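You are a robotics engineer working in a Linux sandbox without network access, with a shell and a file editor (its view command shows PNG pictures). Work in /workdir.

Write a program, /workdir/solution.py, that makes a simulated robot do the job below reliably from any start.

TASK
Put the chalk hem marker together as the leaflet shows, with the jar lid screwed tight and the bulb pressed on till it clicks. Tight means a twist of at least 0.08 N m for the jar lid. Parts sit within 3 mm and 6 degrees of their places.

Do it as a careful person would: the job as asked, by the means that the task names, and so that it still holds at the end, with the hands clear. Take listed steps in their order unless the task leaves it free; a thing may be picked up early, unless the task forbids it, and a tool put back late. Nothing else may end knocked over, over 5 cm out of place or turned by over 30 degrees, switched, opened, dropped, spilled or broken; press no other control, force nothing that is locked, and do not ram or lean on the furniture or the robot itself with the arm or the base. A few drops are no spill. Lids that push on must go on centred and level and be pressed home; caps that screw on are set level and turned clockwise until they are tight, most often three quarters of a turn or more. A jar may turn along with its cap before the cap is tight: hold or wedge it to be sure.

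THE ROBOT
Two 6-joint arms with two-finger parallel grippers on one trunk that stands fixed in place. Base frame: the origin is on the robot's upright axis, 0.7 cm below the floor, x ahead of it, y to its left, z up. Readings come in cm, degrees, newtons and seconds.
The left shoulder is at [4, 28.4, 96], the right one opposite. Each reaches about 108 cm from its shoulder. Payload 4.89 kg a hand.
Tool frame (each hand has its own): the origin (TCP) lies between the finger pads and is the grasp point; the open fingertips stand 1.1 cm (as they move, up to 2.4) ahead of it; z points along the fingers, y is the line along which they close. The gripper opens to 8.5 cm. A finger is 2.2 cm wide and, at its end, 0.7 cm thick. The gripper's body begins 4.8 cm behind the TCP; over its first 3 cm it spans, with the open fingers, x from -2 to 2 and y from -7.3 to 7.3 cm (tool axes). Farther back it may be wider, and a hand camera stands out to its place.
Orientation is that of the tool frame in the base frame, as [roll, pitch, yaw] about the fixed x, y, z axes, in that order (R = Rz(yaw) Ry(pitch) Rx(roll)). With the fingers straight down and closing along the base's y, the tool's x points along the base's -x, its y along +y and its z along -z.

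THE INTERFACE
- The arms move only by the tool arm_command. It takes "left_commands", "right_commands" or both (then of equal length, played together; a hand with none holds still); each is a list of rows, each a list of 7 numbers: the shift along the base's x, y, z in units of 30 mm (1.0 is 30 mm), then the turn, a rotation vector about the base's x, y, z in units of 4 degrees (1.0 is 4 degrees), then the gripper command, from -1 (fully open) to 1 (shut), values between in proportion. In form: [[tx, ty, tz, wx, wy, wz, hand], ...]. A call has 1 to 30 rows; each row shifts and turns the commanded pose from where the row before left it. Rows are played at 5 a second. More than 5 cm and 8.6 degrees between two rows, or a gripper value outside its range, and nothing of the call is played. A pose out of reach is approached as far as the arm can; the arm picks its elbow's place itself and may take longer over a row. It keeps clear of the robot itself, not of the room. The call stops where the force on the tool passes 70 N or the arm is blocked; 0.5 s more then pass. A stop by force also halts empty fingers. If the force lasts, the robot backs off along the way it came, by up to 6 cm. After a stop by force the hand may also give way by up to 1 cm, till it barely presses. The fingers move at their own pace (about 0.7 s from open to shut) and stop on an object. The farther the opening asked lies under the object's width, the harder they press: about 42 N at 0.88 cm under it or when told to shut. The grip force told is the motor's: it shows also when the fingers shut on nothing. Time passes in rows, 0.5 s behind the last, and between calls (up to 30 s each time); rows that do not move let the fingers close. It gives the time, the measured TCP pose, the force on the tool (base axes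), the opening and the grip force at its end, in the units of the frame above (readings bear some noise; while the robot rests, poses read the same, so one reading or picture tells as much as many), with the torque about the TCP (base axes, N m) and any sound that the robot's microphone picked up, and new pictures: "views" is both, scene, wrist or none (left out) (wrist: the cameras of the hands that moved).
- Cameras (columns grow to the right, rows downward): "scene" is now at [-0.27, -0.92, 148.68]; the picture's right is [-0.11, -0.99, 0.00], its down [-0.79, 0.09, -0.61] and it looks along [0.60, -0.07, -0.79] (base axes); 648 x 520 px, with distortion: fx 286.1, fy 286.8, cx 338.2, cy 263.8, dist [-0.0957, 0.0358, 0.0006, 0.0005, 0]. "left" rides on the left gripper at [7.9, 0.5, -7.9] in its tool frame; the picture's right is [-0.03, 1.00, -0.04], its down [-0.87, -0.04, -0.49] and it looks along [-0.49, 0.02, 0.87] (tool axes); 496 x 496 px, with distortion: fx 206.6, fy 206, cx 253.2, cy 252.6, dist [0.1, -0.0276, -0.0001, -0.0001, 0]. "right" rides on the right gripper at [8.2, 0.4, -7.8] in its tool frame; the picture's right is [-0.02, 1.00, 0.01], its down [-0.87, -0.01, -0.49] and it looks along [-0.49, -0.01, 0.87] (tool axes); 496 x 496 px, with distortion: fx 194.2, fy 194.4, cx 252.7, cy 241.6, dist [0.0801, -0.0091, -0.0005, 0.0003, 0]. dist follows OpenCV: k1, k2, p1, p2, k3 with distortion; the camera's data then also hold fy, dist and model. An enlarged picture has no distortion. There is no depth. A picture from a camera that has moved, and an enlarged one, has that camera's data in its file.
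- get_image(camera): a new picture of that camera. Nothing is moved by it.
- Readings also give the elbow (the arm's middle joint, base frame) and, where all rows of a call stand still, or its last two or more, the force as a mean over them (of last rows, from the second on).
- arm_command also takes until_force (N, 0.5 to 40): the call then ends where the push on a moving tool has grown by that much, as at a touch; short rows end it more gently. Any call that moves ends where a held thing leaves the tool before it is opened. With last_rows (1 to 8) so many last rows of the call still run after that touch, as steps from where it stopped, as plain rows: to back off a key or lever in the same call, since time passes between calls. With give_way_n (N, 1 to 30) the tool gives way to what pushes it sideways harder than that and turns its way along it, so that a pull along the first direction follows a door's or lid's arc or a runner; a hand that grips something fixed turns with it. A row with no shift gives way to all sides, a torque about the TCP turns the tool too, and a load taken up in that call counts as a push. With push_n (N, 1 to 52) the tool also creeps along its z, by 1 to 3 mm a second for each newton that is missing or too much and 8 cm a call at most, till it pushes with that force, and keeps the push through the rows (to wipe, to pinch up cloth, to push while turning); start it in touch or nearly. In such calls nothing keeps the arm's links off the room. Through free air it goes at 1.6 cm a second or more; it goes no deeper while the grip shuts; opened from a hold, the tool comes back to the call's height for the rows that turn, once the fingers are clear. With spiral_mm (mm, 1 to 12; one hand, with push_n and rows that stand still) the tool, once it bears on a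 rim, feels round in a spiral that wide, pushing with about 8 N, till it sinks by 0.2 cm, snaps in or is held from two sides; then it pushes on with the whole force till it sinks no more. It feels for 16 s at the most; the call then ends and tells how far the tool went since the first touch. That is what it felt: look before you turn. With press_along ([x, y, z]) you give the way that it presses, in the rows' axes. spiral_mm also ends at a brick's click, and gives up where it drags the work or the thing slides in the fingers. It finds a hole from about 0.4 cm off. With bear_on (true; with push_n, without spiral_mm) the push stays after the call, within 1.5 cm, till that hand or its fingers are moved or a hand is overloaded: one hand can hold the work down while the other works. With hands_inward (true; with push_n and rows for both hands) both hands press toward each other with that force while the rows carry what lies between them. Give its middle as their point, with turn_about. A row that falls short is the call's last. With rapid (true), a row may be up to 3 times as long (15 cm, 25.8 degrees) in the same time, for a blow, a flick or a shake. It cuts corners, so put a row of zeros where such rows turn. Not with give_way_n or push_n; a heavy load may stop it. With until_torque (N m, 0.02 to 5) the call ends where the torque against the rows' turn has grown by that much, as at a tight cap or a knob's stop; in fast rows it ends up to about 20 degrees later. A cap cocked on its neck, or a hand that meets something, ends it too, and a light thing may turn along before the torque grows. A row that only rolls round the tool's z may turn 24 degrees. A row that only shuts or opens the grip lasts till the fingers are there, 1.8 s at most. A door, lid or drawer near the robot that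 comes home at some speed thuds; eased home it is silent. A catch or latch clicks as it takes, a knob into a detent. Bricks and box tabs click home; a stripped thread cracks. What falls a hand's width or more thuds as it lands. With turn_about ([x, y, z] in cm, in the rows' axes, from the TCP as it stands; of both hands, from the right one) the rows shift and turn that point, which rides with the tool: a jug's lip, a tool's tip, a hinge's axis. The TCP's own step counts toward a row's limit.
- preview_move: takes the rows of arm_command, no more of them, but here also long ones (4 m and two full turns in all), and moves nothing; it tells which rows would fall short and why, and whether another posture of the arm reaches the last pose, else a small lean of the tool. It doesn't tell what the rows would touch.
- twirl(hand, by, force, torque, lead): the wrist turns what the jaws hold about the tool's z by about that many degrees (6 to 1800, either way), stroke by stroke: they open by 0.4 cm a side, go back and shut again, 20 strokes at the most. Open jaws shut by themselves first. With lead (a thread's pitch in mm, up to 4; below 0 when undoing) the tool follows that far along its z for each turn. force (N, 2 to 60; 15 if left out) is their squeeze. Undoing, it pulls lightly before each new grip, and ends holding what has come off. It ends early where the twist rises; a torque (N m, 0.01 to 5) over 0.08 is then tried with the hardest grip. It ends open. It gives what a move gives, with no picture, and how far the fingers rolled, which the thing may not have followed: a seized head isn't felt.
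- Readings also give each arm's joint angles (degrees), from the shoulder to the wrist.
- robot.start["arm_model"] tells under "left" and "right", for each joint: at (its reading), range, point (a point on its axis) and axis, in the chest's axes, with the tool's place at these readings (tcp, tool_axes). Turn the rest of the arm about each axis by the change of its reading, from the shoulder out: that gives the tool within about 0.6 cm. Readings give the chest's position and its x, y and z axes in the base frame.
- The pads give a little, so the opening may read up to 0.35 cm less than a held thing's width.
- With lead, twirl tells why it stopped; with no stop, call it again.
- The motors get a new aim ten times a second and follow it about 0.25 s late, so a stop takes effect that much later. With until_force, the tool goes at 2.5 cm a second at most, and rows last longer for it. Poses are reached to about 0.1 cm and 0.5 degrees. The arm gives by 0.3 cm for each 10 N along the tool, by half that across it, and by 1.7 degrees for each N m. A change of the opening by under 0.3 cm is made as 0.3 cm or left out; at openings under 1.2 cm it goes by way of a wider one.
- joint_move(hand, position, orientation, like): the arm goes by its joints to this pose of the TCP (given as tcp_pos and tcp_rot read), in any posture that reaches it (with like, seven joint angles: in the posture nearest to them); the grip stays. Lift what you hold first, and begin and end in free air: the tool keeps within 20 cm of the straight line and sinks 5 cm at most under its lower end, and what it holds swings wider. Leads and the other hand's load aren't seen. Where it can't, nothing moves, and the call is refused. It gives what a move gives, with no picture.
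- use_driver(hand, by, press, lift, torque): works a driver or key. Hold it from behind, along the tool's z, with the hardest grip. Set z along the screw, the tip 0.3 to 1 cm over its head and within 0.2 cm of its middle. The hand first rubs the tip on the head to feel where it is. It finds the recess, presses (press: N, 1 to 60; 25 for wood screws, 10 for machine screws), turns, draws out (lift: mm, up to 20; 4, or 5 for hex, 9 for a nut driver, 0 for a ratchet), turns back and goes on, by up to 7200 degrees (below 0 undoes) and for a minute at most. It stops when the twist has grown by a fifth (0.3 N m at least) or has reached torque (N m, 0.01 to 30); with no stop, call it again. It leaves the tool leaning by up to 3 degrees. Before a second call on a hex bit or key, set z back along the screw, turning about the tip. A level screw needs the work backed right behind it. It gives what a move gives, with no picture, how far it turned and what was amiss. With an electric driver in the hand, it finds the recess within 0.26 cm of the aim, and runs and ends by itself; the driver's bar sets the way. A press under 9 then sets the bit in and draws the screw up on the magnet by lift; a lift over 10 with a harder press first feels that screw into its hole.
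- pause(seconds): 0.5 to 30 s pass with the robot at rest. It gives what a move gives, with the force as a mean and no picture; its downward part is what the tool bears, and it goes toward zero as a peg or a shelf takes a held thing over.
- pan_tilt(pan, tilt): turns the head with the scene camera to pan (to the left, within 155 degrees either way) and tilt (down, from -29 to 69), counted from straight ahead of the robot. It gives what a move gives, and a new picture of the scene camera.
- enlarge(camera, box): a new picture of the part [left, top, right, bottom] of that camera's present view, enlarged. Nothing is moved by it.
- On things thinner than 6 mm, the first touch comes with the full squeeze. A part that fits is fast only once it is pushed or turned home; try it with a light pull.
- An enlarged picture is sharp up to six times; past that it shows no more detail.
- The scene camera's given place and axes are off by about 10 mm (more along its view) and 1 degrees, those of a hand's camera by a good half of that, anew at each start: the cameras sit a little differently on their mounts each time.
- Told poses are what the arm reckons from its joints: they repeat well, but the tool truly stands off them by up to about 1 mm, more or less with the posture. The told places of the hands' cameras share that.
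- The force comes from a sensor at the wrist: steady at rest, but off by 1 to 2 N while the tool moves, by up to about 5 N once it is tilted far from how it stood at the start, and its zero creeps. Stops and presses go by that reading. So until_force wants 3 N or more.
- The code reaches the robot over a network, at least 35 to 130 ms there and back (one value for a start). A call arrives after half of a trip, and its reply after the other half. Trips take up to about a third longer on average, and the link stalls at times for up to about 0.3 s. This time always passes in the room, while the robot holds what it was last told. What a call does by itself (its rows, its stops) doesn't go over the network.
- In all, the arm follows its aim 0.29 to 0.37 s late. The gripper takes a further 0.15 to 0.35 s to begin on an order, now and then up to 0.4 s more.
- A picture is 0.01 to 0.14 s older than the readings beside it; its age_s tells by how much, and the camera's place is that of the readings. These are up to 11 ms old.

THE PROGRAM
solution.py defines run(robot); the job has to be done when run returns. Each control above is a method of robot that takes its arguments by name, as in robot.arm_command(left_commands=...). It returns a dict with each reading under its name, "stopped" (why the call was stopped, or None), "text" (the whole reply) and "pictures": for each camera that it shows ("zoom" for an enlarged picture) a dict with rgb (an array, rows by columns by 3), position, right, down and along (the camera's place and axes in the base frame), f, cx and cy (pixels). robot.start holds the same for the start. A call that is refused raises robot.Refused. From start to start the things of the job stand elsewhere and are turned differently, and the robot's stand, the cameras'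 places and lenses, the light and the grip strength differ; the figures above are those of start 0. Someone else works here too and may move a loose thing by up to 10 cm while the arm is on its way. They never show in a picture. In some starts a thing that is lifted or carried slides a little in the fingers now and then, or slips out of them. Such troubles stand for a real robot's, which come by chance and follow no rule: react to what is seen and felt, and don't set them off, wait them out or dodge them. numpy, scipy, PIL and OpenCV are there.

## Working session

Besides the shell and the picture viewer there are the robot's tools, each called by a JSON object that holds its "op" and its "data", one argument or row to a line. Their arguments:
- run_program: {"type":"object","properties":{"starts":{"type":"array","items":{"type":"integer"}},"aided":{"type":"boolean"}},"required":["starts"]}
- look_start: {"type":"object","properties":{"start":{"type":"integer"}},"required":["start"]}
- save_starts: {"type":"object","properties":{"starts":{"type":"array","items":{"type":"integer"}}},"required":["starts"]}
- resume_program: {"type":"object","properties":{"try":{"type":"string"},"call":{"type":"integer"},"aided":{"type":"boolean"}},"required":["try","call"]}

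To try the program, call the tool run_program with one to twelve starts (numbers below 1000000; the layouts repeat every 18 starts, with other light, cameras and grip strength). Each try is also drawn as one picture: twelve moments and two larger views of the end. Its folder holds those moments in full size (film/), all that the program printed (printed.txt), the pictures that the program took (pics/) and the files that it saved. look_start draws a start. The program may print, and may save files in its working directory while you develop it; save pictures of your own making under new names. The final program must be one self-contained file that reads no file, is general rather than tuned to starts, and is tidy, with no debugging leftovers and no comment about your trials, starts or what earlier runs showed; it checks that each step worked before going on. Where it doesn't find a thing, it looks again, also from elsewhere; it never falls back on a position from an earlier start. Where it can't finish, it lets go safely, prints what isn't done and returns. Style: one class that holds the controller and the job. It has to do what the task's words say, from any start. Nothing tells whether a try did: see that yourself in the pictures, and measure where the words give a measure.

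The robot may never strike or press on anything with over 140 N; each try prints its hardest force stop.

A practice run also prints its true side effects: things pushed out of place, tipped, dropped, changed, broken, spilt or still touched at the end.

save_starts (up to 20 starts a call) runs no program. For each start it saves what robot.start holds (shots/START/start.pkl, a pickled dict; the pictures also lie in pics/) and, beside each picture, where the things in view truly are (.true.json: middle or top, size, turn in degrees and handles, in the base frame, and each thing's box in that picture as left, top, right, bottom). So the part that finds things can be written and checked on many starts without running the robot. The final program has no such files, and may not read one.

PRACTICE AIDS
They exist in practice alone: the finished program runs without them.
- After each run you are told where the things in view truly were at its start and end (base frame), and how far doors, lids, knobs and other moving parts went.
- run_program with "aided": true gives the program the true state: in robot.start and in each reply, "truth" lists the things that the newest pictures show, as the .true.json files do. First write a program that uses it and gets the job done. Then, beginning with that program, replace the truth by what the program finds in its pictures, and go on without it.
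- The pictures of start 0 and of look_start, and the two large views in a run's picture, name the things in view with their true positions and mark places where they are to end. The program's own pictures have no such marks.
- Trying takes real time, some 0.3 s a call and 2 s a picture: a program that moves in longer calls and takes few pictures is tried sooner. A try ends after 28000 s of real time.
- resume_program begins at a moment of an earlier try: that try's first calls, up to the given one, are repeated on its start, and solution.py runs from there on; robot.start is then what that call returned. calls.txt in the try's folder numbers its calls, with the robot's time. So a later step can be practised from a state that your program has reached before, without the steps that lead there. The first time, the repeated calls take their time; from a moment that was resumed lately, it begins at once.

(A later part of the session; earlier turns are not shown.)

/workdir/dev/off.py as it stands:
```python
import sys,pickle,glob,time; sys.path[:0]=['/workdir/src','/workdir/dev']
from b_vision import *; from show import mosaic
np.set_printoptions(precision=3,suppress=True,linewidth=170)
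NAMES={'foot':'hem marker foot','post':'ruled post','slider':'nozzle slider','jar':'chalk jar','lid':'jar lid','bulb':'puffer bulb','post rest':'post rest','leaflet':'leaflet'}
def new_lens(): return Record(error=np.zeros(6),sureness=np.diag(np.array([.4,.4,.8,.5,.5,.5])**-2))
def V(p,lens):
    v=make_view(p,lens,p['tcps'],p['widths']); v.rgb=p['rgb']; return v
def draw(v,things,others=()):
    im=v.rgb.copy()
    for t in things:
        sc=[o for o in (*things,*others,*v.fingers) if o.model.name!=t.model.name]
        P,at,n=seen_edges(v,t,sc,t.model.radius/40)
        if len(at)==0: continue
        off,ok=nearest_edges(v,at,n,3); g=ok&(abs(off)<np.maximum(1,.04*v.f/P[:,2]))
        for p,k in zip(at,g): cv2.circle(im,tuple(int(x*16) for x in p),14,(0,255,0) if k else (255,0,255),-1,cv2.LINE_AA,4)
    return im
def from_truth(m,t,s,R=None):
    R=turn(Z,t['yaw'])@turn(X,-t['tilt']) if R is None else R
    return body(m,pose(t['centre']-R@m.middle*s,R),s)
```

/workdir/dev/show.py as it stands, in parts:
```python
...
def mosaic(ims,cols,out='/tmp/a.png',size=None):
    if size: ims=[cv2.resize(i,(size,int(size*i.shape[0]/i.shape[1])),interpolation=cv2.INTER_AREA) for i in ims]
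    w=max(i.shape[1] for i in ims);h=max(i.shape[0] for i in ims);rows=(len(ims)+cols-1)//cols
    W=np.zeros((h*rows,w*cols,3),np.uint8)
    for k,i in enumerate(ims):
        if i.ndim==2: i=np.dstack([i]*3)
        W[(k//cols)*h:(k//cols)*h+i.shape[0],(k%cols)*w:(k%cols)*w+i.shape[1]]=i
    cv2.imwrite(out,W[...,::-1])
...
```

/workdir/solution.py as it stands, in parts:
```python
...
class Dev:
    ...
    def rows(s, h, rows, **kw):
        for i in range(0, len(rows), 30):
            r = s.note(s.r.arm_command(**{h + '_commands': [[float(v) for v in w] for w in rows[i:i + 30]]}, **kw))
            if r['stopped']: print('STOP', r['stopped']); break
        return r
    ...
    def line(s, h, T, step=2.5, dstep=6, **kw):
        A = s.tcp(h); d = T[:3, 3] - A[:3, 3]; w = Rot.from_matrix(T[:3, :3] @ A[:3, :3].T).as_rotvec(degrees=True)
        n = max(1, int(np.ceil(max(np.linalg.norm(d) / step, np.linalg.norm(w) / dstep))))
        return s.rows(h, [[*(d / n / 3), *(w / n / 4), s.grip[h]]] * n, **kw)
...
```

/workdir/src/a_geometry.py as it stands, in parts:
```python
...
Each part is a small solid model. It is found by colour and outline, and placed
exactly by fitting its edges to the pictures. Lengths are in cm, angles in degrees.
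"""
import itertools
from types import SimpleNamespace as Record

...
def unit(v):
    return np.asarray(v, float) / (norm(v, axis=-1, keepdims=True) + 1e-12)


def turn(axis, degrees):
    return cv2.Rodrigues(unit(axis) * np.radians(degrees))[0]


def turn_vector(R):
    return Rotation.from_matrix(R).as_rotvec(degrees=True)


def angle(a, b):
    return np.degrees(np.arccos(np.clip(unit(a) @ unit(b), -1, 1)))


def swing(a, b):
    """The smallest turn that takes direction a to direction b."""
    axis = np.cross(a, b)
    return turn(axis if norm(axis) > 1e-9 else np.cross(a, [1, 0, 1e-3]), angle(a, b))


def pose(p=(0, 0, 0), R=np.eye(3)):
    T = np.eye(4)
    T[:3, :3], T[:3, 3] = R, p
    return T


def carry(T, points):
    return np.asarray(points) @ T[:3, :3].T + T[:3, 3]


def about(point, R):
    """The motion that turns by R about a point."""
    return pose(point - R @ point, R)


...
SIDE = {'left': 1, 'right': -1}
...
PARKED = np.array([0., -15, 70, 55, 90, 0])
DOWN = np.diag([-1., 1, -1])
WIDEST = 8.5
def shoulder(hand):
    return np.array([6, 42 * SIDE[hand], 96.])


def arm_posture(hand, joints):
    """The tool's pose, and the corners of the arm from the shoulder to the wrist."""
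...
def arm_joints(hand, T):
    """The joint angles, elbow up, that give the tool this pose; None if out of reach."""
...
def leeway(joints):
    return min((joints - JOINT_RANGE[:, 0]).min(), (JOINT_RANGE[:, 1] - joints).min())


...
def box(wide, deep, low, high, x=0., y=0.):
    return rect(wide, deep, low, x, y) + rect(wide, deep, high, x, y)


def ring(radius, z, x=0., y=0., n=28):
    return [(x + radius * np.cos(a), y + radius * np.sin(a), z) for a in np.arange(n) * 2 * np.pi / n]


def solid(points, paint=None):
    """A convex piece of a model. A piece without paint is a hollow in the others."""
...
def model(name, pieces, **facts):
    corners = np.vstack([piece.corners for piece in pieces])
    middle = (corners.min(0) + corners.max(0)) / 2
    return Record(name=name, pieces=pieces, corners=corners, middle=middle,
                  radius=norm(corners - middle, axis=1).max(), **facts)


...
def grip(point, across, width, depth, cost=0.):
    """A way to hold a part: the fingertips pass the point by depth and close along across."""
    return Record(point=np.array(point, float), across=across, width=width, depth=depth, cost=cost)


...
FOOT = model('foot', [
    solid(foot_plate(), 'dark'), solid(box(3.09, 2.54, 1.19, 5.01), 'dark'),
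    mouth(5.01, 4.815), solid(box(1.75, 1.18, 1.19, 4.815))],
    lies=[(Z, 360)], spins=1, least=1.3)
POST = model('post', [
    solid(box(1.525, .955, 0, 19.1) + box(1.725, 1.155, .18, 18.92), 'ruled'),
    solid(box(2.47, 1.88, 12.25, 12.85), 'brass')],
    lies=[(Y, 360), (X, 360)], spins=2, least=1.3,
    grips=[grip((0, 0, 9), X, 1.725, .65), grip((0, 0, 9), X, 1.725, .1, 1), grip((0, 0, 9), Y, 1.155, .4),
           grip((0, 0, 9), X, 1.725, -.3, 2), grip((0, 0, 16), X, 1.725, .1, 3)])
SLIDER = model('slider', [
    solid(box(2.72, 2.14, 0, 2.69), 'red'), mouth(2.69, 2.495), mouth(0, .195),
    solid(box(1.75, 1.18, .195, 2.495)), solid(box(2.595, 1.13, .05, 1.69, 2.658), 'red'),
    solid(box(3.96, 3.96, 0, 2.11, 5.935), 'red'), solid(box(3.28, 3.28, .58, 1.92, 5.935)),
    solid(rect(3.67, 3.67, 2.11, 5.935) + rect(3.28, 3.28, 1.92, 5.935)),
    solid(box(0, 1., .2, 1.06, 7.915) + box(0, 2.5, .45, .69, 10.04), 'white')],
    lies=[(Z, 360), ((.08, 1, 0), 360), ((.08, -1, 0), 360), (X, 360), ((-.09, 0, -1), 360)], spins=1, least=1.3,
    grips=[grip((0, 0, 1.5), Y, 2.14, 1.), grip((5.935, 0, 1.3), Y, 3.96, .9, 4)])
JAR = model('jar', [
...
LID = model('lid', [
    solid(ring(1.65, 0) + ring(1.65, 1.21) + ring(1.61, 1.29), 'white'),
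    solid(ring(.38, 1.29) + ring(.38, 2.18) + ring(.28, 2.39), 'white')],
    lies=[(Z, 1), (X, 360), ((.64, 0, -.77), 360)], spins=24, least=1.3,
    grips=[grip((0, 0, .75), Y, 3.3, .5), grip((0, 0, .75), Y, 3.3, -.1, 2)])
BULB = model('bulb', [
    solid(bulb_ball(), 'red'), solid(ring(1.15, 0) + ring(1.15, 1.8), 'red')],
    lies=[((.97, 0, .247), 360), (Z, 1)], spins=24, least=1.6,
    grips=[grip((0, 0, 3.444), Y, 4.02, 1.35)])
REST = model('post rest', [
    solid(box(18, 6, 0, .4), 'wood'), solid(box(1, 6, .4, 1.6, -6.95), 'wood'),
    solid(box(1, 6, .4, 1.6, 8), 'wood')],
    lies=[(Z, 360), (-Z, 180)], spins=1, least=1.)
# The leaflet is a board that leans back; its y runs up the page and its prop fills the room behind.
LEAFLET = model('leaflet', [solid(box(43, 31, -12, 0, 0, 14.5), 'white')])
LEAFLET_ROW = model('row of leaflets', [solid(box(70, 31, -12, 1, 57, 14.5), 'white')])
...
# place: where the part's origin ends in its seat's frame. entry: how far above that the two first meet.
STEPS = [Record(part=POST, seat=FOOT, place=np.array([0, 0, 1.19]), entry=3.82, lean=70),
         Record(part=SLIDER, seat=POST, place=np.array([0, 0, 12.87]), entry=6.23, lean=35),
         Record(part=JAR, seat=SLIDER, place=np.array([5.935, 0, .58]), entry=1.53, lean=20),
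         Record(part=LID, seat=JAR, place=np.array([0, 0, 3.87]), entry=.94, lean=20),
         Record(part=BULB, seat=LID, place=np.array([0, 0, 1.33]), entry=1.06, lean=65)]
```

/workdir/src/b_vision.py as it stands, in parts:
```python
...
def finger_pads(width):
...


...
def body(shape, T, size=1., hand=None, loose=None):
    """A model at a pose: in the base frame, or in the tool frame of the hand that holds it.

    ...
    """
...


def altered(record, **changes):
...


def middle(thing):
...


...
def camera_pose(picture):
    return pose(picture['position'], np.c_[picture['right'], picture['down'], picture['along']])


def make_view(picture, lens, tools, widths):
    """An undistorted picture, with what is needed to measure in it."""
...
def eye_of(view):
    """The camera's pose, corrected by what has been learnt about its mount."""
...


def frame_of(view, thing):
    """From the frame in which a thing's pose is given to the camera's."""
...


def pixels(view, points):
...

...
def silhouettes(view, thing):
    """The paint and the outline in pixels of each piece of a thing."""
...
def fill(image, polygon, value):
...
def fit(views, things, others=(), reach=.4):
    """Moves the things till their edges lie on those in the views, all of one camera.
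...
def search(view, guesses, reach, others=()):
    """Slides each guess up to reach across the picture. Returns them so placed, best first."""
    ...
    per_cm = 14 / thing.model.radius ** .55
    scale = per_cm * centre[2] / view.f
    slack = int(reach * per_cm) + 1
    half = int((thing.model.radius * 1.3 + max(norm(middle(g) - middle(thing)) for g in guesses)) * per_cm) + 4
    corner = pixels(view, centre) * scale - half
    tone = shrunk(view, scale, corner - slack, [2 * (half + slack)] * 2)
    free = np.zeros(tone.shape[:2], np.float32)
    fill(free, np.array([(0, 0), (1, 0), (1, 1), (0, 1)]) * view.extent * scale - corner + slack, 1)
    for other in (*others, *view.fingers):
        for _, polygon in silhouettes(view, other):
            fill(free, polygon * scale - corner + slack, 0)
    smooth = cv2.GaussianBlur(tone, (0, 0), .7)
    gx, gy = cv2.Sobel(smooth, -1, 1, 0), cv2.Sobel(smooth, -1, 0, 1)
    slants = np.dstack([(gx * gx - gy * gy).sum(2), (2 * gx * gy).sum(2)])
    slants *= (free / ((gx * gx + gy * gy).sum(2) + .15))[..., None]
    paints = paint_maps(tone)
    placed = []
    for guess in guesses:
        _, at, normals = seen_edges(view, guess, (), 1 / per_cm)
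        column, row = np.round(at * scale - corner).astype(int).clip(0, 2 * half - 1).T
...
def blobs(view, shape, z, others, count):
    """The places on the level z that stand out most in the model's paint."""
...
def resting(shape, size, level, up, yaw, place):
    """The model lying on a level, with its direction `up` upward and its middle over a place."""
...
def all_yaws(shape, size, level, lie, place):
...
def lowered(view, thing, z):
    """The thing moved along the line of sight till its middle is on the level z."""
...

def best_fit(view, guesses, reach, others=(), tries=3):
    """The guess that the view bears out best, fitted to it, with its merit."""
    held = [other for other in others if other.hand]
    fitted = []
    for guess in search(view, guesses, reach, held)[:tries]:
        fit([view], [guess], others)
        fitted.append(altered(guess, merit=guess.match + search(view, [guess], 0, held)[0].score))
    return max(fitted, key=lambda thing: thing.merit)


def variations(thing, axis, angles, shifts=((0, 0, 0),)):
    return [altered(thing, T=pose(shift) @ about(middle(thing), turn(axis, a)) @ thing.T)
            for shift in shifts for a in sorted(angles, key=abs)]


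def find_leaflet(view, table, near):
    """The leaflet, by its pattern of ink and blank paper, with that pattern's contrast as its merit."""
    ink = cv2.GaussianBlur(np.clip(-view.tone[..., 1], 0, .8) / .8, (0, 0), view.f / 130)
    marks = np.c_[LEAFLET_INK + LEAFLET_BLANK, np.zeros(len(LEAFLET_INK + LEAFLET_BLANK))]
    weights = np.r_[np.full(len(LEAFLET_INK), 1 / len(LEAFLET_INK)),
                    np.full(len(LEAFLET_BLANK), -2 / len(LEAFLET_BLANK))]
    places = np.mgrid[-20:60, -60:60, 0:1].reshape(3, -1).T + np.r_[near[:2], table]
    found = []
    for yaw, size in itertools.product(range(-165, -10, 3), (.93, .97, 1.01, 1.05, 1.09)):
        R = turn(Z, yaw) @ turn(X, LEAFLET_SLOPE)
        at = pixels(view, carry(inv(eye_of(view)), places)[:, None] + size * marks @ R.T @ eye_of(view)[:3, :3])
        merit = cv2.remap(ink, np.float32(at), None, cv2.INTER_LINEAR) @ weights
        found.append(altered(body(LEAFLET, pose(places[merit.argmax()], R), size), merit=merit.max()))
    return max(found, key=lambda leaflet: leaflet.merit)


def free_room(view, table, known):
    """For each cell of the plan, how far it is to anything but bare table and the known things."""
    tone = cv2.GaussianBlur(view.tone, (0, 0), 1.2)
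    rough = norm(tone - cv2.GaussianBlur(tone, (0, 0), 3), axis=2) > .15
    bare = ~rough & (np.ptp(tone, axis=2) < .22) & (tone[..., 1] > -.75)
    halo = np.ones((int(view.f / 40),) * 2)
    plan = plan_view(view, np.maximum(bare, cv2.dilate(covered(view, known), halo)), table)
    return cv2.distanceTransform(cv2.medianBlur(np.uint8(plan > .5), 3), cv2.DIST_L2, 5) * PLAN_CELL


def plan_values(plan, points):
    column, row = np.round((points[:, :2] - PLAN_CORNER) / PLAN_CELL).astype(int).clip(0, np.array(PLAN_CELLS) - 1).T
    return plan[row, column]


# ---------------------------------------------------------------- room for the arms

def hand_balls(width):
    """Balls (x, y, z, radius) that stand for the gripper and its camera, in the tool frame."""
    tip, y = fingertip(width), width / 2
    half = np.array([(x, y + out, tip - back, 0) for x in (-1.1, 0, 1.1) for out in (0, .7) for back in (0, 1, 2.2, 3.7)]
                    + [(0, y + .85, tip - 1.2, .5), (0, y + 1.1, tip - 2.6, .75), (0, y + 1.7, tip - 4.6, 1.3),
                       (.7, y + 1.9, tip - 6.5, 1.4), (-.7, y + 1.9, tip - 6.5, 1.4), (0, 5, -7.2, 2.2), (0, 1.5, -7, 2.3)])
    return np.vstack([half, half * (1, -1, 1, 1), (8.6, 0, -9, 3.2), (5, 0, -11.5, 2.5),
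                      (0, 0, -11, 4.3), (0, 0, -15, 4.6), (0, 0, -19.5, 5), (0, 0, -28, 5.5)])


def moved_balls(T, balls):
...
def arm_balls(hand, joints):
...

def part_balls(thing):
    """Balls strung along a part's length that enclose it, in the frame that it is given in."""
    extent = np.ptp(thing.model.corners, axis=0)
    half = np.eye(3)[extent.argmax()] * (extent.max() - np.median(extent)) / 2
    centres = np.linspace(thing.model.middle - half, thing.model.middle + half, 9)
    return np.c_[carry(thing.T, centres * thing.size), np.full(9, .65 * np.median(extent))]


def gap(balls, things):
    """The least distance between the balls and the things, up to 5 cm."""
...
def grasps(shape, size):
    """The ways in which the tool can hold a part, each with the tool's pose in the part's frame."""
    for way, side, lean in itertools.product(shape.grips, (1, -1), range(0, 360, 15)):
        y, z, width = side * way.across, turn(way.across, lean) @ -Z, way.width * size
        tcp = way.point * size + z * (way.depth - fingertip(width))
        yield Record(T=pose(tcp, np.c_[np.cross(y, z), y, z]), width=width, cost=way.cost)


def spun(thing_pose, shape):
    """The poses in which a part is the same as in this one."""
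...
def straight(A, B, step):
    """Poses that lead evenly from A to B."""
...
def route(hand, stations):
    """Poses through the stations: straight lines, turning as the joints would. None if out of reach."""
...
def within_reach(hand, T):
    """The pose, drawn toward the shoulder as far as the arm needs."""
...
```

View /tmp/a.png

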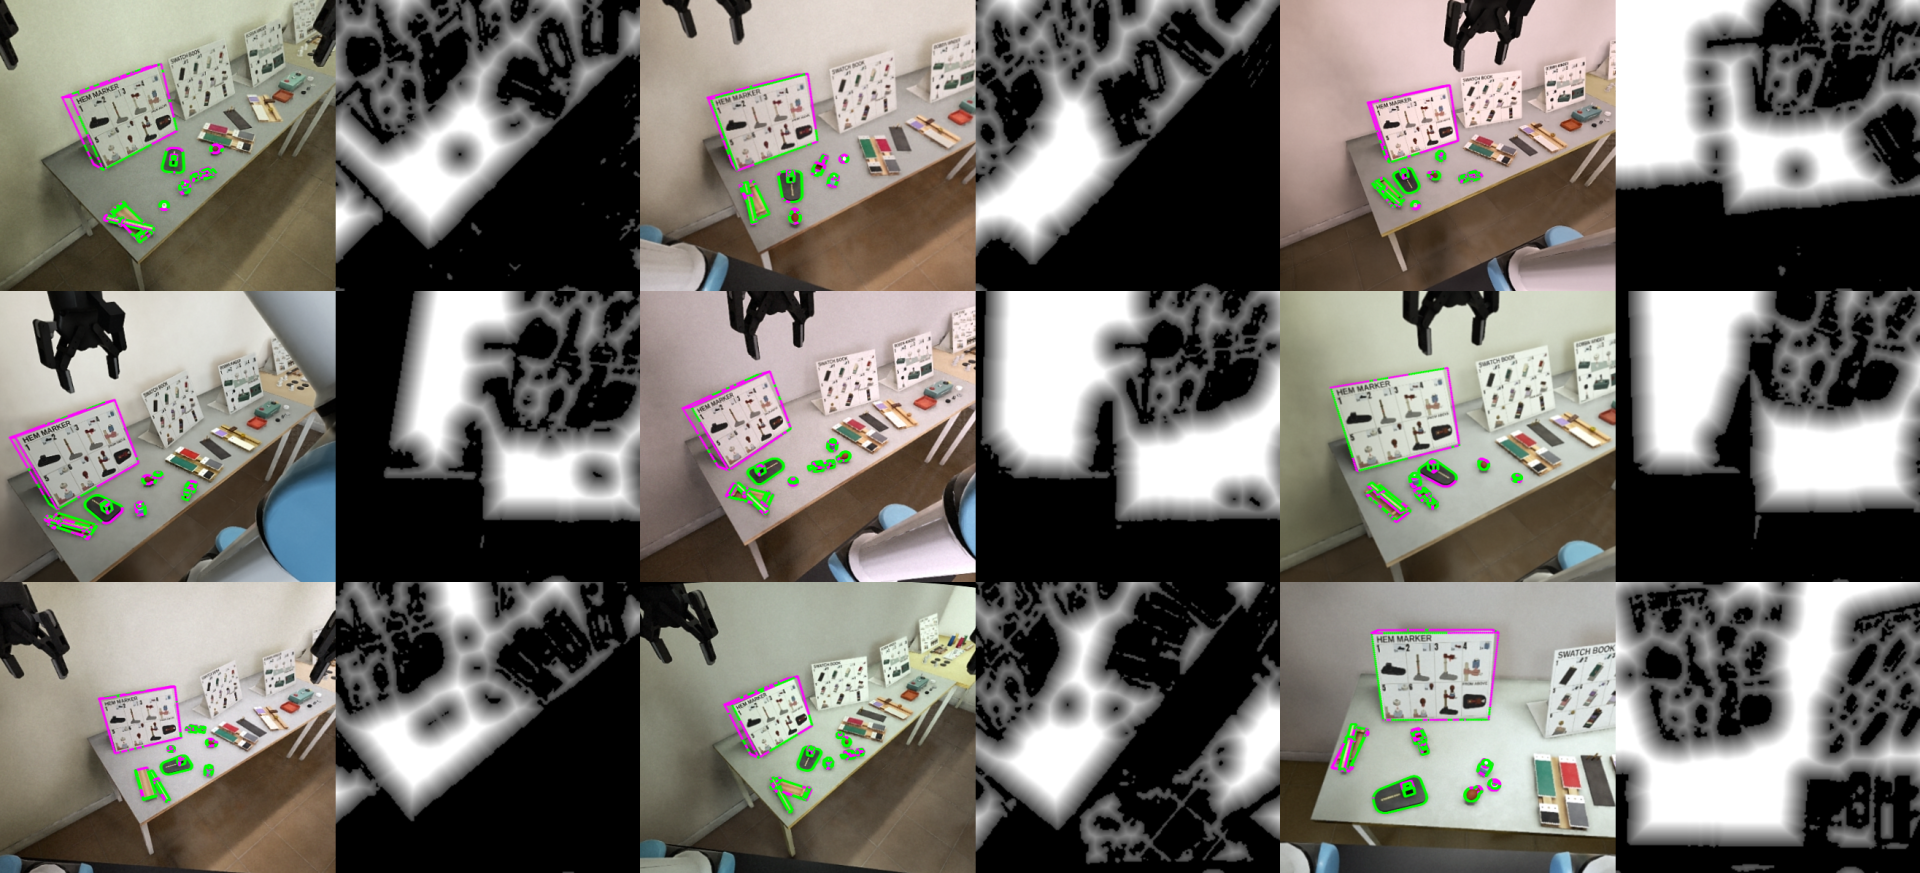

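```bash
cd /workdir && python - <<'EOF'
s=open('src/a_geometry.py').read()
s=s.replace("""ring(.28, 2.39), 'white')],""","""ring(.28, 2.39), 'white'), solid(ring(1.3, 0) + ring(1.3, .94))],""")
open('src/a_geometry.py','w').write(s)
s=open('src/b_vision.py').read()
s=s.replace("int(view.f / 40)","int(view.f / 25)")
open('src/b_vision.py','w').write(s)
EOF
cat > dev/rest.py <<'EOF'
from det import *
ims=[];im2=[]
for d in sorted(glob.glob('runs/009*')):
    L=pickle.load(open(d+'/log.pkl','rb')); TR=L[-1]['truth']; tr=TR['hem marker foot']; s=tr['size'][0]/15.7; tz=tr['centre'][2]-2.505*s
    lens=new_lens(); v=V(L[3],lens); c=np.array(tr['centre']); g=search(v,[from_truth(FOOT,tr,s)],4)[0]; lens.error[:3]=(c-middle(g))@v.told[:3,:3]
    z=V(next(p for p in L if p['tag']=='ruled post'),lens); c=np.array(TR['ruled post']['centre'])
    post=best_fit(z,all_yaws(POST,s,tz+1,POST.lies[0],c),2); t=TR['post rest']; c=np.array(t['centre'])
    F=[best_fit(z,[altered(g,loose=[1,1,.2,1,1,10,.03]) for sz in (.95,1,1.05) for g in all_yaws(REST,sz,tz,lie,c)],2,[post],4) for lie in REST.lies]
    print(d[-3:],t['size'],round(s,3),[(round(float(f.merit),2),round(float(f.match),2),round(float(f.size*18),1)) for f in F])
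    im=draw(z,[F[0]],[post]); u=pixels(z,carry(inv(eye_of(z)),c)).astype(int); ims.append(im[max(u[1]-190,0):u[1]+190,max(u[0]-190,0):u[0]+190])
    z=V(next(p for p in L if p['tag']=='jar lid'),lens); c=np.array(TR['jar lid']['centre']); F=[best_fit(z,all_yaws(LID,s,tz,lie,c),2) for lie in LID.lies]; print('   lid',[(round(float(f.merit),2),round(float(f.match),2)) for f in F])
    u=pixels(z,carry(inv(eye_of(z)),c)).astype(int); im2.append(draw(z,[F[0]])[u[1]-63:u[1]+63,u[0]-63:u[0]+63])
ims.append(np.vstack([np.hstack(im2[3*i:3*i+3]) for i in range(3)]))
mosaic(ims,5)
EOF
python dev/rest.py
```

```text
108 [6.2, 18.7, 1.7] 0.981 [(1.53, 0.66, 18.0), (1.57, 0.67, 18.0)]
   lid [(1.91, 0.89), (1.26, 0.53), (1.59, 0.56)]
109 [5.9, 17.6, 1.6] 1.025 [(1.38, 0.6, 17.1), (1.35, 0.46, 17.3)]
   lid [(1.74, 0.81), (1.1, 0.42), (1.36, 0.48)]
111 [6.0, 18.0, 1.6] 0.994 [(1.26, 0.6, 17.1), (1.42, 0.68, 17.7)]
   lid [(1.92, 0.91), (1.14, 0.46), (1.44, 0.52)]
112 [6.3, 18.8, 1.6] 1.013 [(1.35, 0.56, 18.6), (1.5, 0.6, 17.9)]
   lid [(1.68, 0.82), (1.29, 0.55), (1.06, 0.39)]
113 [5.8, 17.3, 1.5] 1.045 [(1.54, 0.71, 17.1), (1.45, 0.63, 17.0)]
   lid [(1.76, 0.86), (1.0, 0.42), (1.23, 0.45)]
115 [6.4, 19.2, 1.6] 0.987 [(1.3, 0.54, 19.1), (1.35, 0.42, 18.7)]
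   lid [(1.74, 0.86), (1.26, 0.53), (1.13, 0.38)]
117 [6.0, 17.9, 1.7] 1.019 [(1.47, 0.66, 17.8), (2.17, 0.9, 17.6)]
   lid [(1.62, 0.77), (1.23, 0.55), (1.12, 0.55)]
119 [5.9, 17.7, 1.7] 1.038 [(1.46, 0.7, 17.5), (1.4, 0.57, 16.9)]
   lid [(1.84, 0.89), (1.41, 0.68), (1.21, 0.49)]
121 [5.6, 16.7, 1.5] 1.045 [(1.2, 0.53, 17.0), (1.33, 0.53, 16.8)]
   lid [(1.59, 0.79), (0.97, 0.36), (1.21, 0.47)]
```

View /tmp/a.png

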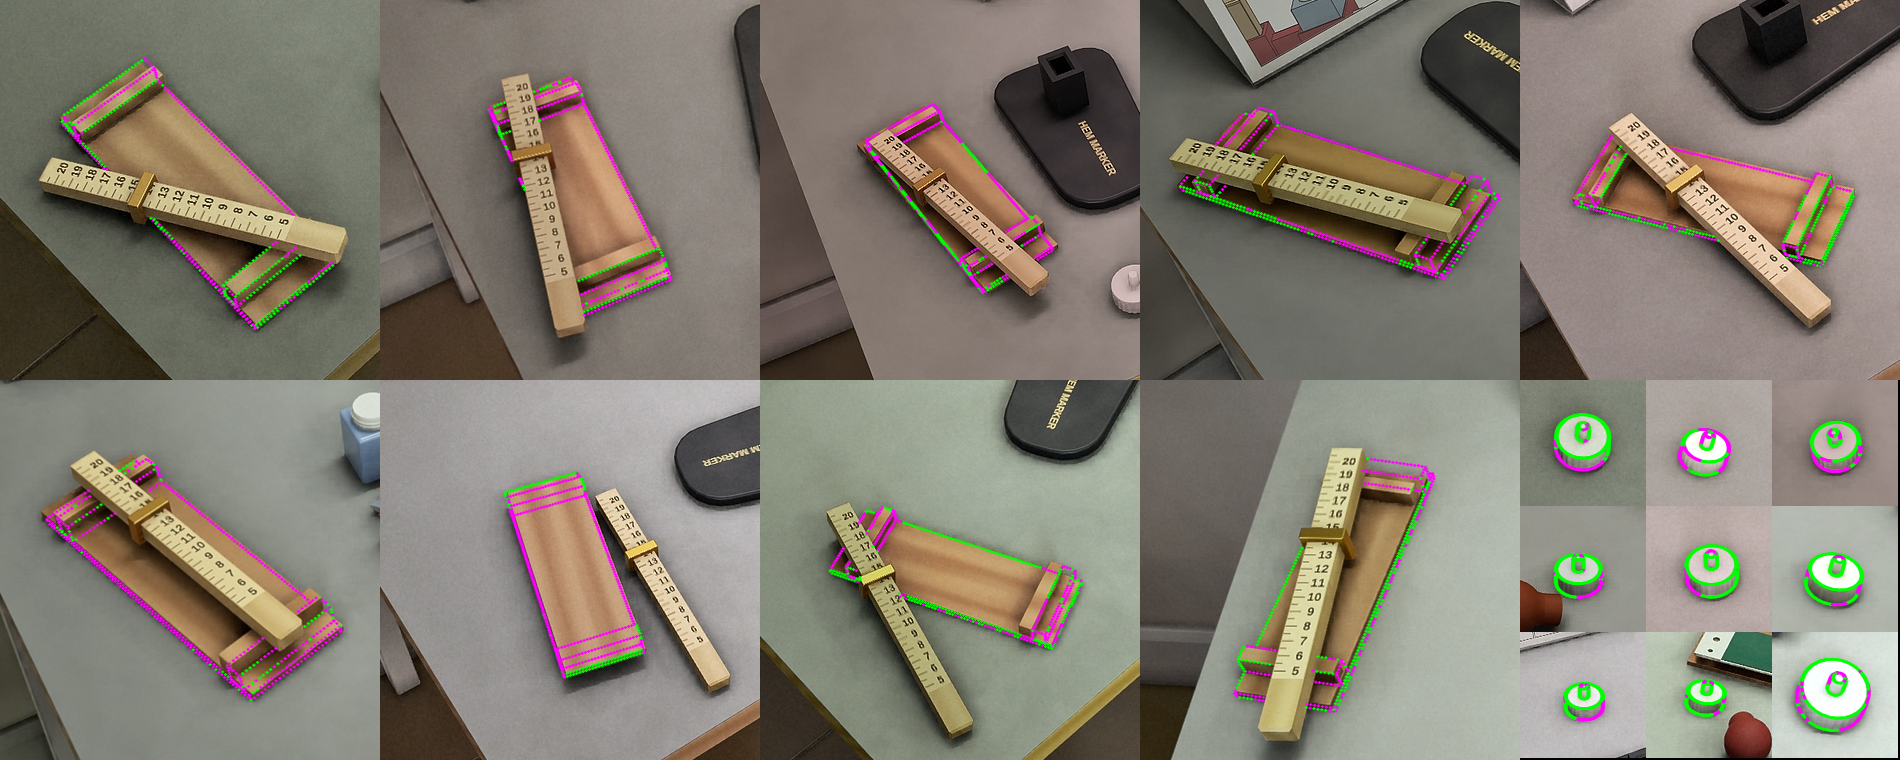

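```bash
cd /workdir && python - <<'EOF'
s=open('src/a_geometry.py').read()
s=s.replace("""grip((5.935, 0, 1.3), Y, 3.96, .9, 4)])""","""grip((5.935, 0, 1.3), Y, 3.96, .9, 5), grip((0, 0, 1.35), Y, 2.14, .3, 3),
           *(grip((5.935, y, z), X, 3.96, .2, 6) for y in (-1.5, 1.5) for z in (.4, 1.5))])""")
s=s.replace("box(43, 31, -12, 0, 0, 14.5)","box(44, 32, -12, 1.5, 0, 15)")
s=s.replace("import itertools\n","from functools import lru_cache\nfrom itertools import product\n")
open('src/a_geometry.py','w').write(s)
s=open('src/b_vision.py').read()
s=s.replace("itertools.product","product")
s=s.replace("def hand_balls","@lru_cache\ndef hand_balls")
a=s.index("def best_fit"); b=s.index("def find_leaflet")
s=s[:a]+'''def variations(thing, axis, angles, shifts=((0, 0, 0),)):
    """The thing, shifted and turned about its middle in these ways; the least changed first."""
    return [altered(thing, T=pose(shift) @ about(middle(thing), turn(axis, degrees)) @ thing.T)
            for shift in shifts for degrees in sorted(angles, key=abs)]


def best_fit(view, guesses, others):
    """Fits each guess to the view, and returns the one of most merit."""
    fitted = [altered(guess) for guess in guesses]
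    for thing in fitted:
        fit([view], [thing], others)
        thing.merit = thing.match + search(view, [thing], 0, others)[0].score
    return max(fitted, key=lambda thing: thing.merit)


def track(view, thing, axis, degrees, reach, others):
    """Finds a thing again that may have shifted a little, or turned a little about an axis."""
    sight = unit(middle(thing) - inv(frame_of(view, thing))[:3, 3])
    guesses = variations(thing, axis, np.linspace(-degrees, degrees, 7), np.outer((0, -.7, .7), sight))
    return best_fit(view, [thing] + search(view, guesses, reach, others)[:3], others)


def identify(view, shape, size, level, place, others):
    """How a model lies near a place on a level, or a little above it on top of something."""
    found = []
    for lie in shape.lies:
        guesses = all_yaws(shape, size, level + .6 * (shape is POST), lie, place)
        ranked = [lowered(view, guess, middle(guesses[0])[2]) for guess in search(view, guesses, 3.5, others)]
        rivals = [guess for guess in ranked if norm(turn_vector(guess.T[:3, :3] @ ranked[0].T[:3, :3].T)) > 45]
        for guess in ranked[:1] + rivals[:1]:
            found.append(track(view, guess, Z, 20 / shape.radius, .6, others))
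            found[-1].merit -= .2 * (lie is not shape.lies[0])
    return max(found, key=lambda thing: thing.merit)


'''+s[b:]
s=s.replace("""    for other in (*others, *view.fingers):
        for _, polygon in silhouettes(view, other):
            fill(free""","""    for other in (*others, *view.fingers):
        if other.hand and other.model.name != thing.model.name:
            for _, polygon in silhouettes(view, other):
                fill(free""")
open('src/b_vision.py','w').write(s)
EOF
cat > src/c_job.py <<'EOF'
from b_vision import *
#>>>


# ---------------------------------------------------------------- the job

USUAL_TABLE = 74.
APPROACH = 5.5
ANYWHERE = [1, 1, 1, 4, 4, 10, 0]
IN_FINGERS = [.3, .1, .3, .6, 4, .6, 0]
IN_STACK = [.4, .4, .06, 1, 1, 4, 0]
TIGHT = .14


class HemMarkerJob:
    """The controller and the job. A step that goes wrong raises RuntimeError and is tried again."""

    def __init__(self, robot):
        self.robot = robot
        self.readings = dict(robot.start)
        self.pictures = dict(robot.start['pictures'])
        self.mounts = {hand: inv(self.tool(hand)) @ camera_pose(self.pictures[hand]) for hand in SIDE}
        self.lenses = {camera: Record(error=np.zeros(6), sureness=np.diag([2., 2, 2, 4, 4, 4]), checks=0)
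                       for camera in self.pictures}
        self.opening = dict.fromkeys(SIDE, WIDEST)
        self.things = {}
        self.size = 1.
        self.table = USUAL_TABLE
        self.bench = None
        self.room = None
        self.done = 0
        self.clicked = False

    # ------------------------------------------------------------ readings

    def call(self, control, **arguments):
        try:
            reply = getattr(self.robot, control)(**arguments)
        except self.robot.Refused as refusal:
            raise RuntimeError(f'{control} was refused: {refusal}') from refusal
        self.readings.update(reply)
        sounds = ' '.join(line for line in reply['text'].splitlines() if line.startswith('heard'))
        self.clicked |= 'snap' in sounds or 'click' in sounds
        return reply

    def tool(self, hand):
        turned = Rotation.from_euler('xyz', self.readings[f'{hand}_tcp_rot'], degrees=True)
        return pose(self.readings[f'{hand}_tcp_pos'], turned.as_matrix())

    def width(self, hand):
        return self.readings[f'{hand}_width']

    def load(self, hand):
        return next((thing for thing in self.things.values() if thing.hand == hand), None)

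    def obstacles(self, but=None):
        return [thing for thing in self.things.values() if not thing.hand and thing.model is not but]

    def screens(self):
        """The things that may hide others from a camera."""
        return [thing for thing in self.things.values() if thing.model is not LEAFLET and thing.model is not REST]

    def note(self, thing):
        self.things[thing.model.name] = thing
        return thing

    # ------------------------------------------------------------ moving

    def play(self, hand, path, **options):
        """Leads the tool through the poses. Returns whether it was stopped on the way."""
        poses = [self.tool(hand), *path]
        squeeze = 1 - 2 * self.opening[hand] / WIDEST
        rows = [np.r_[(B - A)[:3, 3] / 3, turn_vector(B[:3, :3] @ A[:3, :3].T) / 4, squeeze].tolist()
                for A, B in zip(poses, poses[1:])]
        for first in range(0, len(rows), 30):
            reply = self.call('arm_command', **{f'{hand}_commands': rows[first:first + 30]}, **options)
            load = self.load(hand)
            if load and ('left the tool' in (reply['stopped'] or '') or self.width(hand) < .5):
                self.note(altered(load, T=self.tool(hand) @ load.T, hand=None))
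                raise RuntimeError(f'the {load.model.name} slipped out of the fingers')
            if reply['stopped']:
                return True
        return False

    def wait(self, hand, rows, **options):
        return self.play(hand, [self.tool(hand)] * rows, **options)

    def jaws(self, hand, opening):
        self.opening[hand] = min(opening, WIDEST)
        self.wait(hand, 3)

    def follow(self, hand, path):
        if self.play(hand, path + path[-1:]) or norm((self.tool(hand) - path[-1])[:3, 3]) > 1:
            raise RuntimeError(f'the {hand} arm did not get where it was sent')

    def glide(self, hand, goal, step=1.):
        self.follow(hand, straight(self.tool(hand), goal, step))

    def feel(self, hand, goal, step, force=6):
        """Goes toward the goal till something is touched. Returns whether something was."""
        return self.play(hand, straight(self.tool(hand), goal, step), until_force=force)

    def clearance(self, hand, T, opening, things):
        """The arm's balls at this pose, and how far they stay from the things and the robot itself."""
        balls = np.vstack([moved_balls(T, hand_balls(opening)), arm_balls(hand, arm_joints(hand, T))])
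        own = robot_balls(hand)
        apart = norm(balls[-26:, None, :3] - own[:, :3], axis=2) - balls[-26:, 3:] - own[:, 3]
        return balls, min(gap(balls, things), apart.min())

    def path_margin(self, hand, path):
        """By how much a path is clearer than it need be; near its ends it may be as tight as they are."""
        things, load, gaps = self.obstacles(), self.load(hand), []
        things += self.leaflet_row()
        for T in path:
            balls, least = self.clearance(hand, T, round(self.width(hand), 1), things)
            if load:
                balls = np.vstack([balls, moved_balls(T, part_balls(load))])
                least = min(least, gap(balls[-9:], things))
            gaps.append(min(least, (balls[:, 2] - balls[:, 3]).min() - self.table - 2))
        run = np.cumsum([0] + [norm(carry(A, 8 * X) - carry(B, 8 * X)) for A, B in zip(path, path[1:])])
        return (gaps - np.minimum(3, np.minimum(gaps[0] + .15 * run, gaps[-1] + .15 * (run[-1] - run)) - .7)).min()

    def travel(self, hand, goal):
        """Takes the tool to the goal on the lowest way that is clear of everything."""
        start, ways = self.tool(hand), []
        for rise in (0, 5, 10, 16, 23, 31, 40):
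            level = min(start[2, 3], goal[2, 3]) + rise
            above = [within_reach(hand, pose(Z * (level - T[2, 3])) @ T) for T in (start, goal) if T[2, 3] < level]
            path = route(hand, [start, *above, goal])
            if path:
                ways.append((self.path_margin(hand, [start] + path), path))
                if ways[-1][0] >= 0:
                    break
        margin, path = max(ways, key=lambda way: way[0], default=(-np.inf, None))
        if margin < -2:
            raise RuntimeError(f'the {hand} arm has no clear way')
        self.follow(hand, path)

    def park(self, hands=SIDE):
        for hand in hands:
            parked = arm_posture(hand, PARKED)[0]
            if norm((self.tool(hand) - parked)[:3, 3]) > 2:
                self.travel(hand, parked)

    def bring(self, hand, goal):
        """Travels with an empty hand, the other out of its way, and has its camera ready there."""
        self.park(set(SIDE) - {hand})
        self.travel(hand, goal)
        self.calibrate(hand)

    # ------------------------------------------------------------ choosing poses

    def leaflet_row(self):
        """Where the neighbours' leaflets may stand: in line with this job's."""
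        return [altered(thing, model=LEAFLET_ROW) for thing in self.things.values() if thing.model is LEAFLET]

    def strain(self, hand, T, opening, things):
        """What speaks against this pose; infinite if the arm cannot take it."""
        joints = arm_joints(hand, T)
        if joints is None or leeway(joints) < 5:
            return np.inf
        balls, least = self.clearance(hand, T, opening, things)
        heights = balls[:, 2] - balls[:, 3] - self.table
        if least < -.1 or (heights < .12 + .3 * balls[:, 3]).any():
            return np.inf
        cost = 1 / (least + .25) + max(0, 3 - leeway(joints) / 7) + (5 - gap(balls, self.leaflet_row())) / 2
        if self.room is not None and heights.min() < 3:
            low = balls[heights < 3]
            cost += np.clip(1 + low[:, 3] - plan_values(self.room, low), 0, 1).mean() * 4
        return cost

    def handling(self, hand, tools, width, things):
        """Of these poses, the best at which to grip or let go, with the opening to use there."""
        options = [Record(cost=np.inf)]
        for (index, T), (play, cost) in product(tools, ((.8, 0), (.35, 1))):
            cost += (angle(T[:3, 2], -Z) / 40) ** 2 + self.strain(hand, T, width + 2 * play, things)
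            if cost < min(option.cost for option in options):
                cost += self.strain(hand, T @ pose(-APPROACH * Z), width + 2 * play, things) / 2
                cost += np.abs(arm_joints(hand, T) - self.joints(hand)).max() / 150
                options.append(Record(cost=cost, T=T, index=index, opening=width + 2 * play))
        return min(options, key=lambda option: option.cost)

    def joints(self, hand):
        return np.delete(self.readings[f'{hand}_joint angles'], 2)

    def carries(self, thing, goals, lean):
        """The ways to take the thing and hold it at one of the goal poses, best first."""
        def usable(poses, grasp, most):
            tools = enumerate(T @ grasp.T for T in poses)
            return [(k, T) for k, T in tools if abs(T[2, 1]) < .4 and -T[2, 2] > np.cos(np.radians(most))]

        plans, others, starts = [], self.obstacles(thing.model), spun(thing.T, thing.model)
        for grasp in grasps(thing.model, thing.size):
            picks, places = usable(starts, grasp, 68), usable(goals, grasp, lean)
            for hand in SIDE if picks and places else ():
                pick = self.handling(hand, picks, grasp.width, others)
                place = self.handling(hand, places if pick.cost < np.inf else [], grasp.width, others)
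                plans.append(Record(hand=hand, grasp=grasp, pick=pick, place=place,
                                    cost=grasp.cost + pick.cost + place.cost))
        return sorted((plan for plan in plans if plan.cost < np.inf), key=lambda plan: plan.cost)

    def homes(self, step):
        """The poses in which the step's part sits right."""
        return spun(self.things[step.seat.name].T @ pose(step.place * self.size), step.part)

    def free_spots(self, thing):
        """Bare places on the job's part of the table, in easy reach of both hands."""
        spots = np.mgrid[-45:46:2, -45:46:2, 0:1].reshape(3, -1).T + np.r_[self.bench.mean(0), self.table]
        outside = -np.array([cv2.pointPolygonTest(self.bench, tuple(spot[:2]), True) for spot in spots])
        spots = spots[outside < 4]
        room = np.minimum(plan_values(self.room, spots),
                          [10 + gap(np.r_[spot + Z, 10][None], self.obstacles(thing.model)) for spot in spots])
        far = np.max([norm((spots - shoulder(hand))[:, :2], axis=1) for hand in SIDE], axis=0)
        merit = np.minimum(room, thing.model.radius + 6) - (far - 78).clip(0) / 3
        chosen = []
        for k in np.argsort(-merit):
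            if room[k] > thing.model.radius + 1 and all(norm(spots[k] - other) > 8 for other in chosen):
                chosen.append(spots[k])
        return chosen[:5]

    def choose(self, step):
        """How to take the part: straight to its seat, or else first to a better place or lie on the table."""
        thing, homes = self.things[step.part.name], self.homes(step)
        direct = self.carries(thing, [thing.T] if self.engaged(step) else homes, step.lean)
        if direct:
            return altered(direct[0], direct=True)
        for up, _ in thing.model.lies:
            relays = []
            for spot in self.free_spots(thing):
                goals = [resting(thing.model, self.size, self.table, up, yaw, spot) for yaw in range(0, 360, 45)]
                for plan in self.carries(thing, [goal.T for goal in goals], 65)[:2]:
                    relays.append(altered(plan, direct=False))
                    if self.carries(goals[plan.place.index], homes, step.lean):
                        return relays[-1]
            if relays:
                return relays[0]
        raise RuntimeError(f'no hand can take the {step.part.name} where it lies')

    def lookouts(self, point, distance, count, hands=SIDE):
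        """A hand, and poses from which its camera sees the point from different sides."""
        options = []
        for hand, lean, yaw in product(hands, (0, 20, 40), range(0, 360, 45)):
            R = turn(np.cross(point - shoulder(hand), Z), lean) @ turn(Z, yaw) @ DOWN
            T = pose(point - R @ (2, 0, distance), R)
            cost = self.strain(hand, T, WIDEST, self.obstacles())
            if cost < np.inf:
                cost += np.abs(arm_joints(hand, T) - self.joints(hand)).max() / 150
                options.append(Record(cost=cost, hand=hand, T=T, eye=(T @ self.mounts[hand])[:3, 3]))
        chosen = []
        for option in sorted(options, key=lambda option: option.cost):
            if all(option.hand == other.hand and norm(option.eye - other.eye) > 8 for other in chosen):
                chosen.append(option)
        return chosen[:count]

    def aside(self, hand, T, rise):
        """A pose near T from which the camera sees the same things from another side."""
        ahead, across = np.cross(T[:3, 1], -Z), T[:3, 1]
        options = [(cost, pose(shift + rise * Z) @ T) for cost, shift
                   in ((0, -6 * ahead), (.5, 5 * across), (.5, -5 * across), (1, 4 * ahead), (20, -rise * Z))]
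        return min(options, key=lambda option: option[0] + self.strain(
            hand, option[1], round(self.width(hand), 1), self.obstacles()))[1]

    # ------------------------------------------------------------ looking

    def look(self, camera, point, radius):
        """An enlarged view of what lies within radius of a point."""
        picture = self.pictures[camera]
        sight = point - picture['position']
        if camera == 'scene' and angle(sight, picture['along']) > 20:
            pan, tilt = np.degrees(np.arctan2(sight[1], sight[0])), min(angle(sight, Z) - 90, 68)
            picture = self.call('pan_tilt', pan=float(pan), tilt=float(tilt))['pictures'][camera]
            self.pictures[camera] = picture
        told = self.tool(camera) @ self.mounts[camera] if camera in SIDE else camera_pose(picture)
        local = carry(inv(told), point) - self.lenses[camera].error[:3]
        optics = np.array([[picture['f'], 0, picture['cx']], [0, picture['f'], picture['cy']], [0, 0, 1]])
        spot = cv2.projectPoints(local[None], np.zeros(3), np.zeros(3), optics, np.array(picture['dist'], float))[0]
        extent = np.array(picture['rgb'].shape[1::-1])
        half = extent * np.clip(picture['f'] * radius / local[2] / extent[1], 1 / 12, 1 / 2)
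        spot = spot.ravel().clip(half, extent - half)
        reply = self.call('enlarge', camera=camera, box=[int(round(v)) for v in (*(spot - half), *(spot + half))])
        return make_view(reply['pictures']['zoom'], self.lenses[camera], {hand: self.tool(hand) for hand in SIDE},
                         {hand: self.width(hand) for hand in SIDE})

    def calibrate(self, hand):
        """Learns how a hand's camera really sits, from pictures of its own finger pads."""
        lens, opening = self.lenses[hand], self.opening[hand]
        if lens.checks:
            return
        for width in (3.3, 5.5, 4.4, 2.4):
            self.jaws(hand, width)
            view = self.look(hand, self.tool(hand)[:3, 3], 7.5)
            pads = body(finger_pads(self.width(hand)), np.eye(4), hand=hand, loose=[.01, .03, .01, 0, 0, 0, .005])
            to_camera, fits = frame_of(view, pads)[:3, :3], []
            depths = sorted(np.arange(-2.4, 2.5, .15), key=abs)
            guesses = [altered(pads, T=pose(depth * to_camera[2])) for depth in depths]
            for guess in [pads] if lens.checks else search(altered(view, fingers=[]), guesses, 2)[:14]:
                trial, fitted = altered(lens, error=np.r_[-to_camera @ guess.T[:3, 3], 0, 0, 0] + lens.error), altered(pads)
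                fits.append((fit([altered(view, lens=trial)], [fitted], reach=.2), fitted.match))
            learnt, match = max(fits, key=lambda result: result[1])
            if match > .8:
                (lens.error, lens.sureness), lens.checks = learnt, lens.checks + 1
            if lens.checks == 2:
                break
        self.jaws(hand, opening)
        if not lens.checks:
            raise RuntimeError(f'the {hand} camera does not see its fingers clearly')

    def spot(self, camera, shape, place, radius):
        """Looks for a model round a place, on that place's level. Returns it, or None."""
        view = self.look(camera, place, radius)
        taken = [thing for thing in self.obstacles(shape)
                 if thing.model is LEAFLET or (thing.model is SLIDER and place[2] < self.table + 3)]
        hints = [search(view, all_yaws(shape, self.size, place[2], shape.lies[0], blob), shape.radius / 2 + 1)[0]
                 for blob in blobs(view, shape, place[2] + 1.5, taken, int(60 / shape.radius))]
        for hint in sorted(hints, key=lambda hint: -hint.score)[:4]:
            if hint.score > .5:
                at = middle(lowered(view, hint, place[2] + 1.5))
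                close = self.look(camera, at, shape.radius + 4)
                thing = identify(close, shape, self.size, place[2], at, self.screens())
                if thing.merit > shape.least:
                    return thing
        return None

    def locate(self, shape, places=()):
        """Finds a part: at the likely places, then all over the table, by the head's camera and then a hand's."""
        picture = self.robot.start['pictures']['scene']
        ahead = picture['position'] + np.array(picture['along']) * (
            (self.table - picture['position'][2]) / picture['along'][2])
        if FOOT.name in self.things:
            ahead[:2] = middle(self.things[FOOT.name])[:2]
        for place, radius in [(place, 14) for place in places] + [(ahead + shift, 34) for shift in (
                0 * X, 30 * Y, -30 * Y, 25 * X, -20 * X)]:
            if thing := self.spot('scene', shape, place, radius):
                return self.note(thing)
        for place in [*places, *(ahead + 16 * shift for shift in (0 * X, X, Y, -Y, -X))]:
            for lookout in self.lookouts(place, 26 if LEAFLET.name in self.things else 40, 1):
                self.bring(lookout.hand, lookout.T)
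                self.jaws(lookout.hand, WIDEST)
                if thing := self.spot(lookout.hand, shape, place, 22):
                    return self.note(thing)
        raise RuntimeError(f'the {shape.name} is nowhere to be seen')

    def measure_foot(self):
        """Measures the foot from close by. That gives the table's height, the parts' size and the head's aim."""
        foot = self.locate(FOOT)
        overview = self.look('scene', middle(foot), 14)
        afar = altered(foot, loose=[1, 1, .1, .1, .1, 10, .04])
        fit([overview], [afar], reach=.6)
        self.note(find_leaflet(self.look('scene', middle(foot), 60), self.table, middle(foot)))
        foot, views = altered(afar, loose=[2, 2, 2, .1, .1, 10, .02]), []
        for lookout in self.lookouts(middle(foot), 13, 3):
            self.bring(lookout.hand, lookout.T)
            views.append(self.look(lookout.hand, middle(foot), 13))
            foot = track(views[-1], foot, Z, 6, 4, [])
            learnt = fit(views, [foot], reach=.6)
        if len(views) < 2 or foot.match < .6:
            raise RuntimeError('the foot could not be measured')
        views[0].lens.error, views[0].lens.sureness = learnt
        self.size, self.table = foot.size, foot.T[2, 3]
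        self.note(foot)
        seen = lowered(overview, afar, middle(foot)[2])
        if norm(middle(foot) - middle(seen)) < 6:
            overview.lens.error[:3] += (middle(foot) - middle(seen)) @ overview.told[:3, :3]
        overview = self.look('scene', middle(foot), 16)
        seen = search(overview, [foot], 8)[0]
        overview.lens.error[:3] += (middle(foot) - middle(seen)) @ overview.told[:3, :3]

    def survey(self):
        """Finds the parts and what stands round them."""
        self.park()
        self.measure_foot()
        foot = self.things[FOOT.name]
        wide = self.look('scene', middle(foot), 60)
        self.note(find_leaflet(wide, self.table, middle(foot)))
        for step in STEPS:
            self.locate(step.part)
        post = middle(self.things[POST.name])
        if rest := self.spot('scene', REST, np.r_[post[:2], self.table], 18):
            self.note(rest)
        self.room = free_room(wide, self.table, self.obstacles(LEAFLET))
        self.bench = cv2.convexHull(np.float32([middle(thing)[:2] for thing in self.obstacles()]))[:, 0]

    def review(self, step):
        """Looks afresh at the foot, the step's part and the parts still to come: any may have been moved."""
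        self.park()
        foot = self.things[FOOT.name]
        view = self.look('scene', np.r_[self.bench.mean(0), self.table], 34)
        for shape in [FOOT] + [later.part for later in STEPS[self.done:]]:
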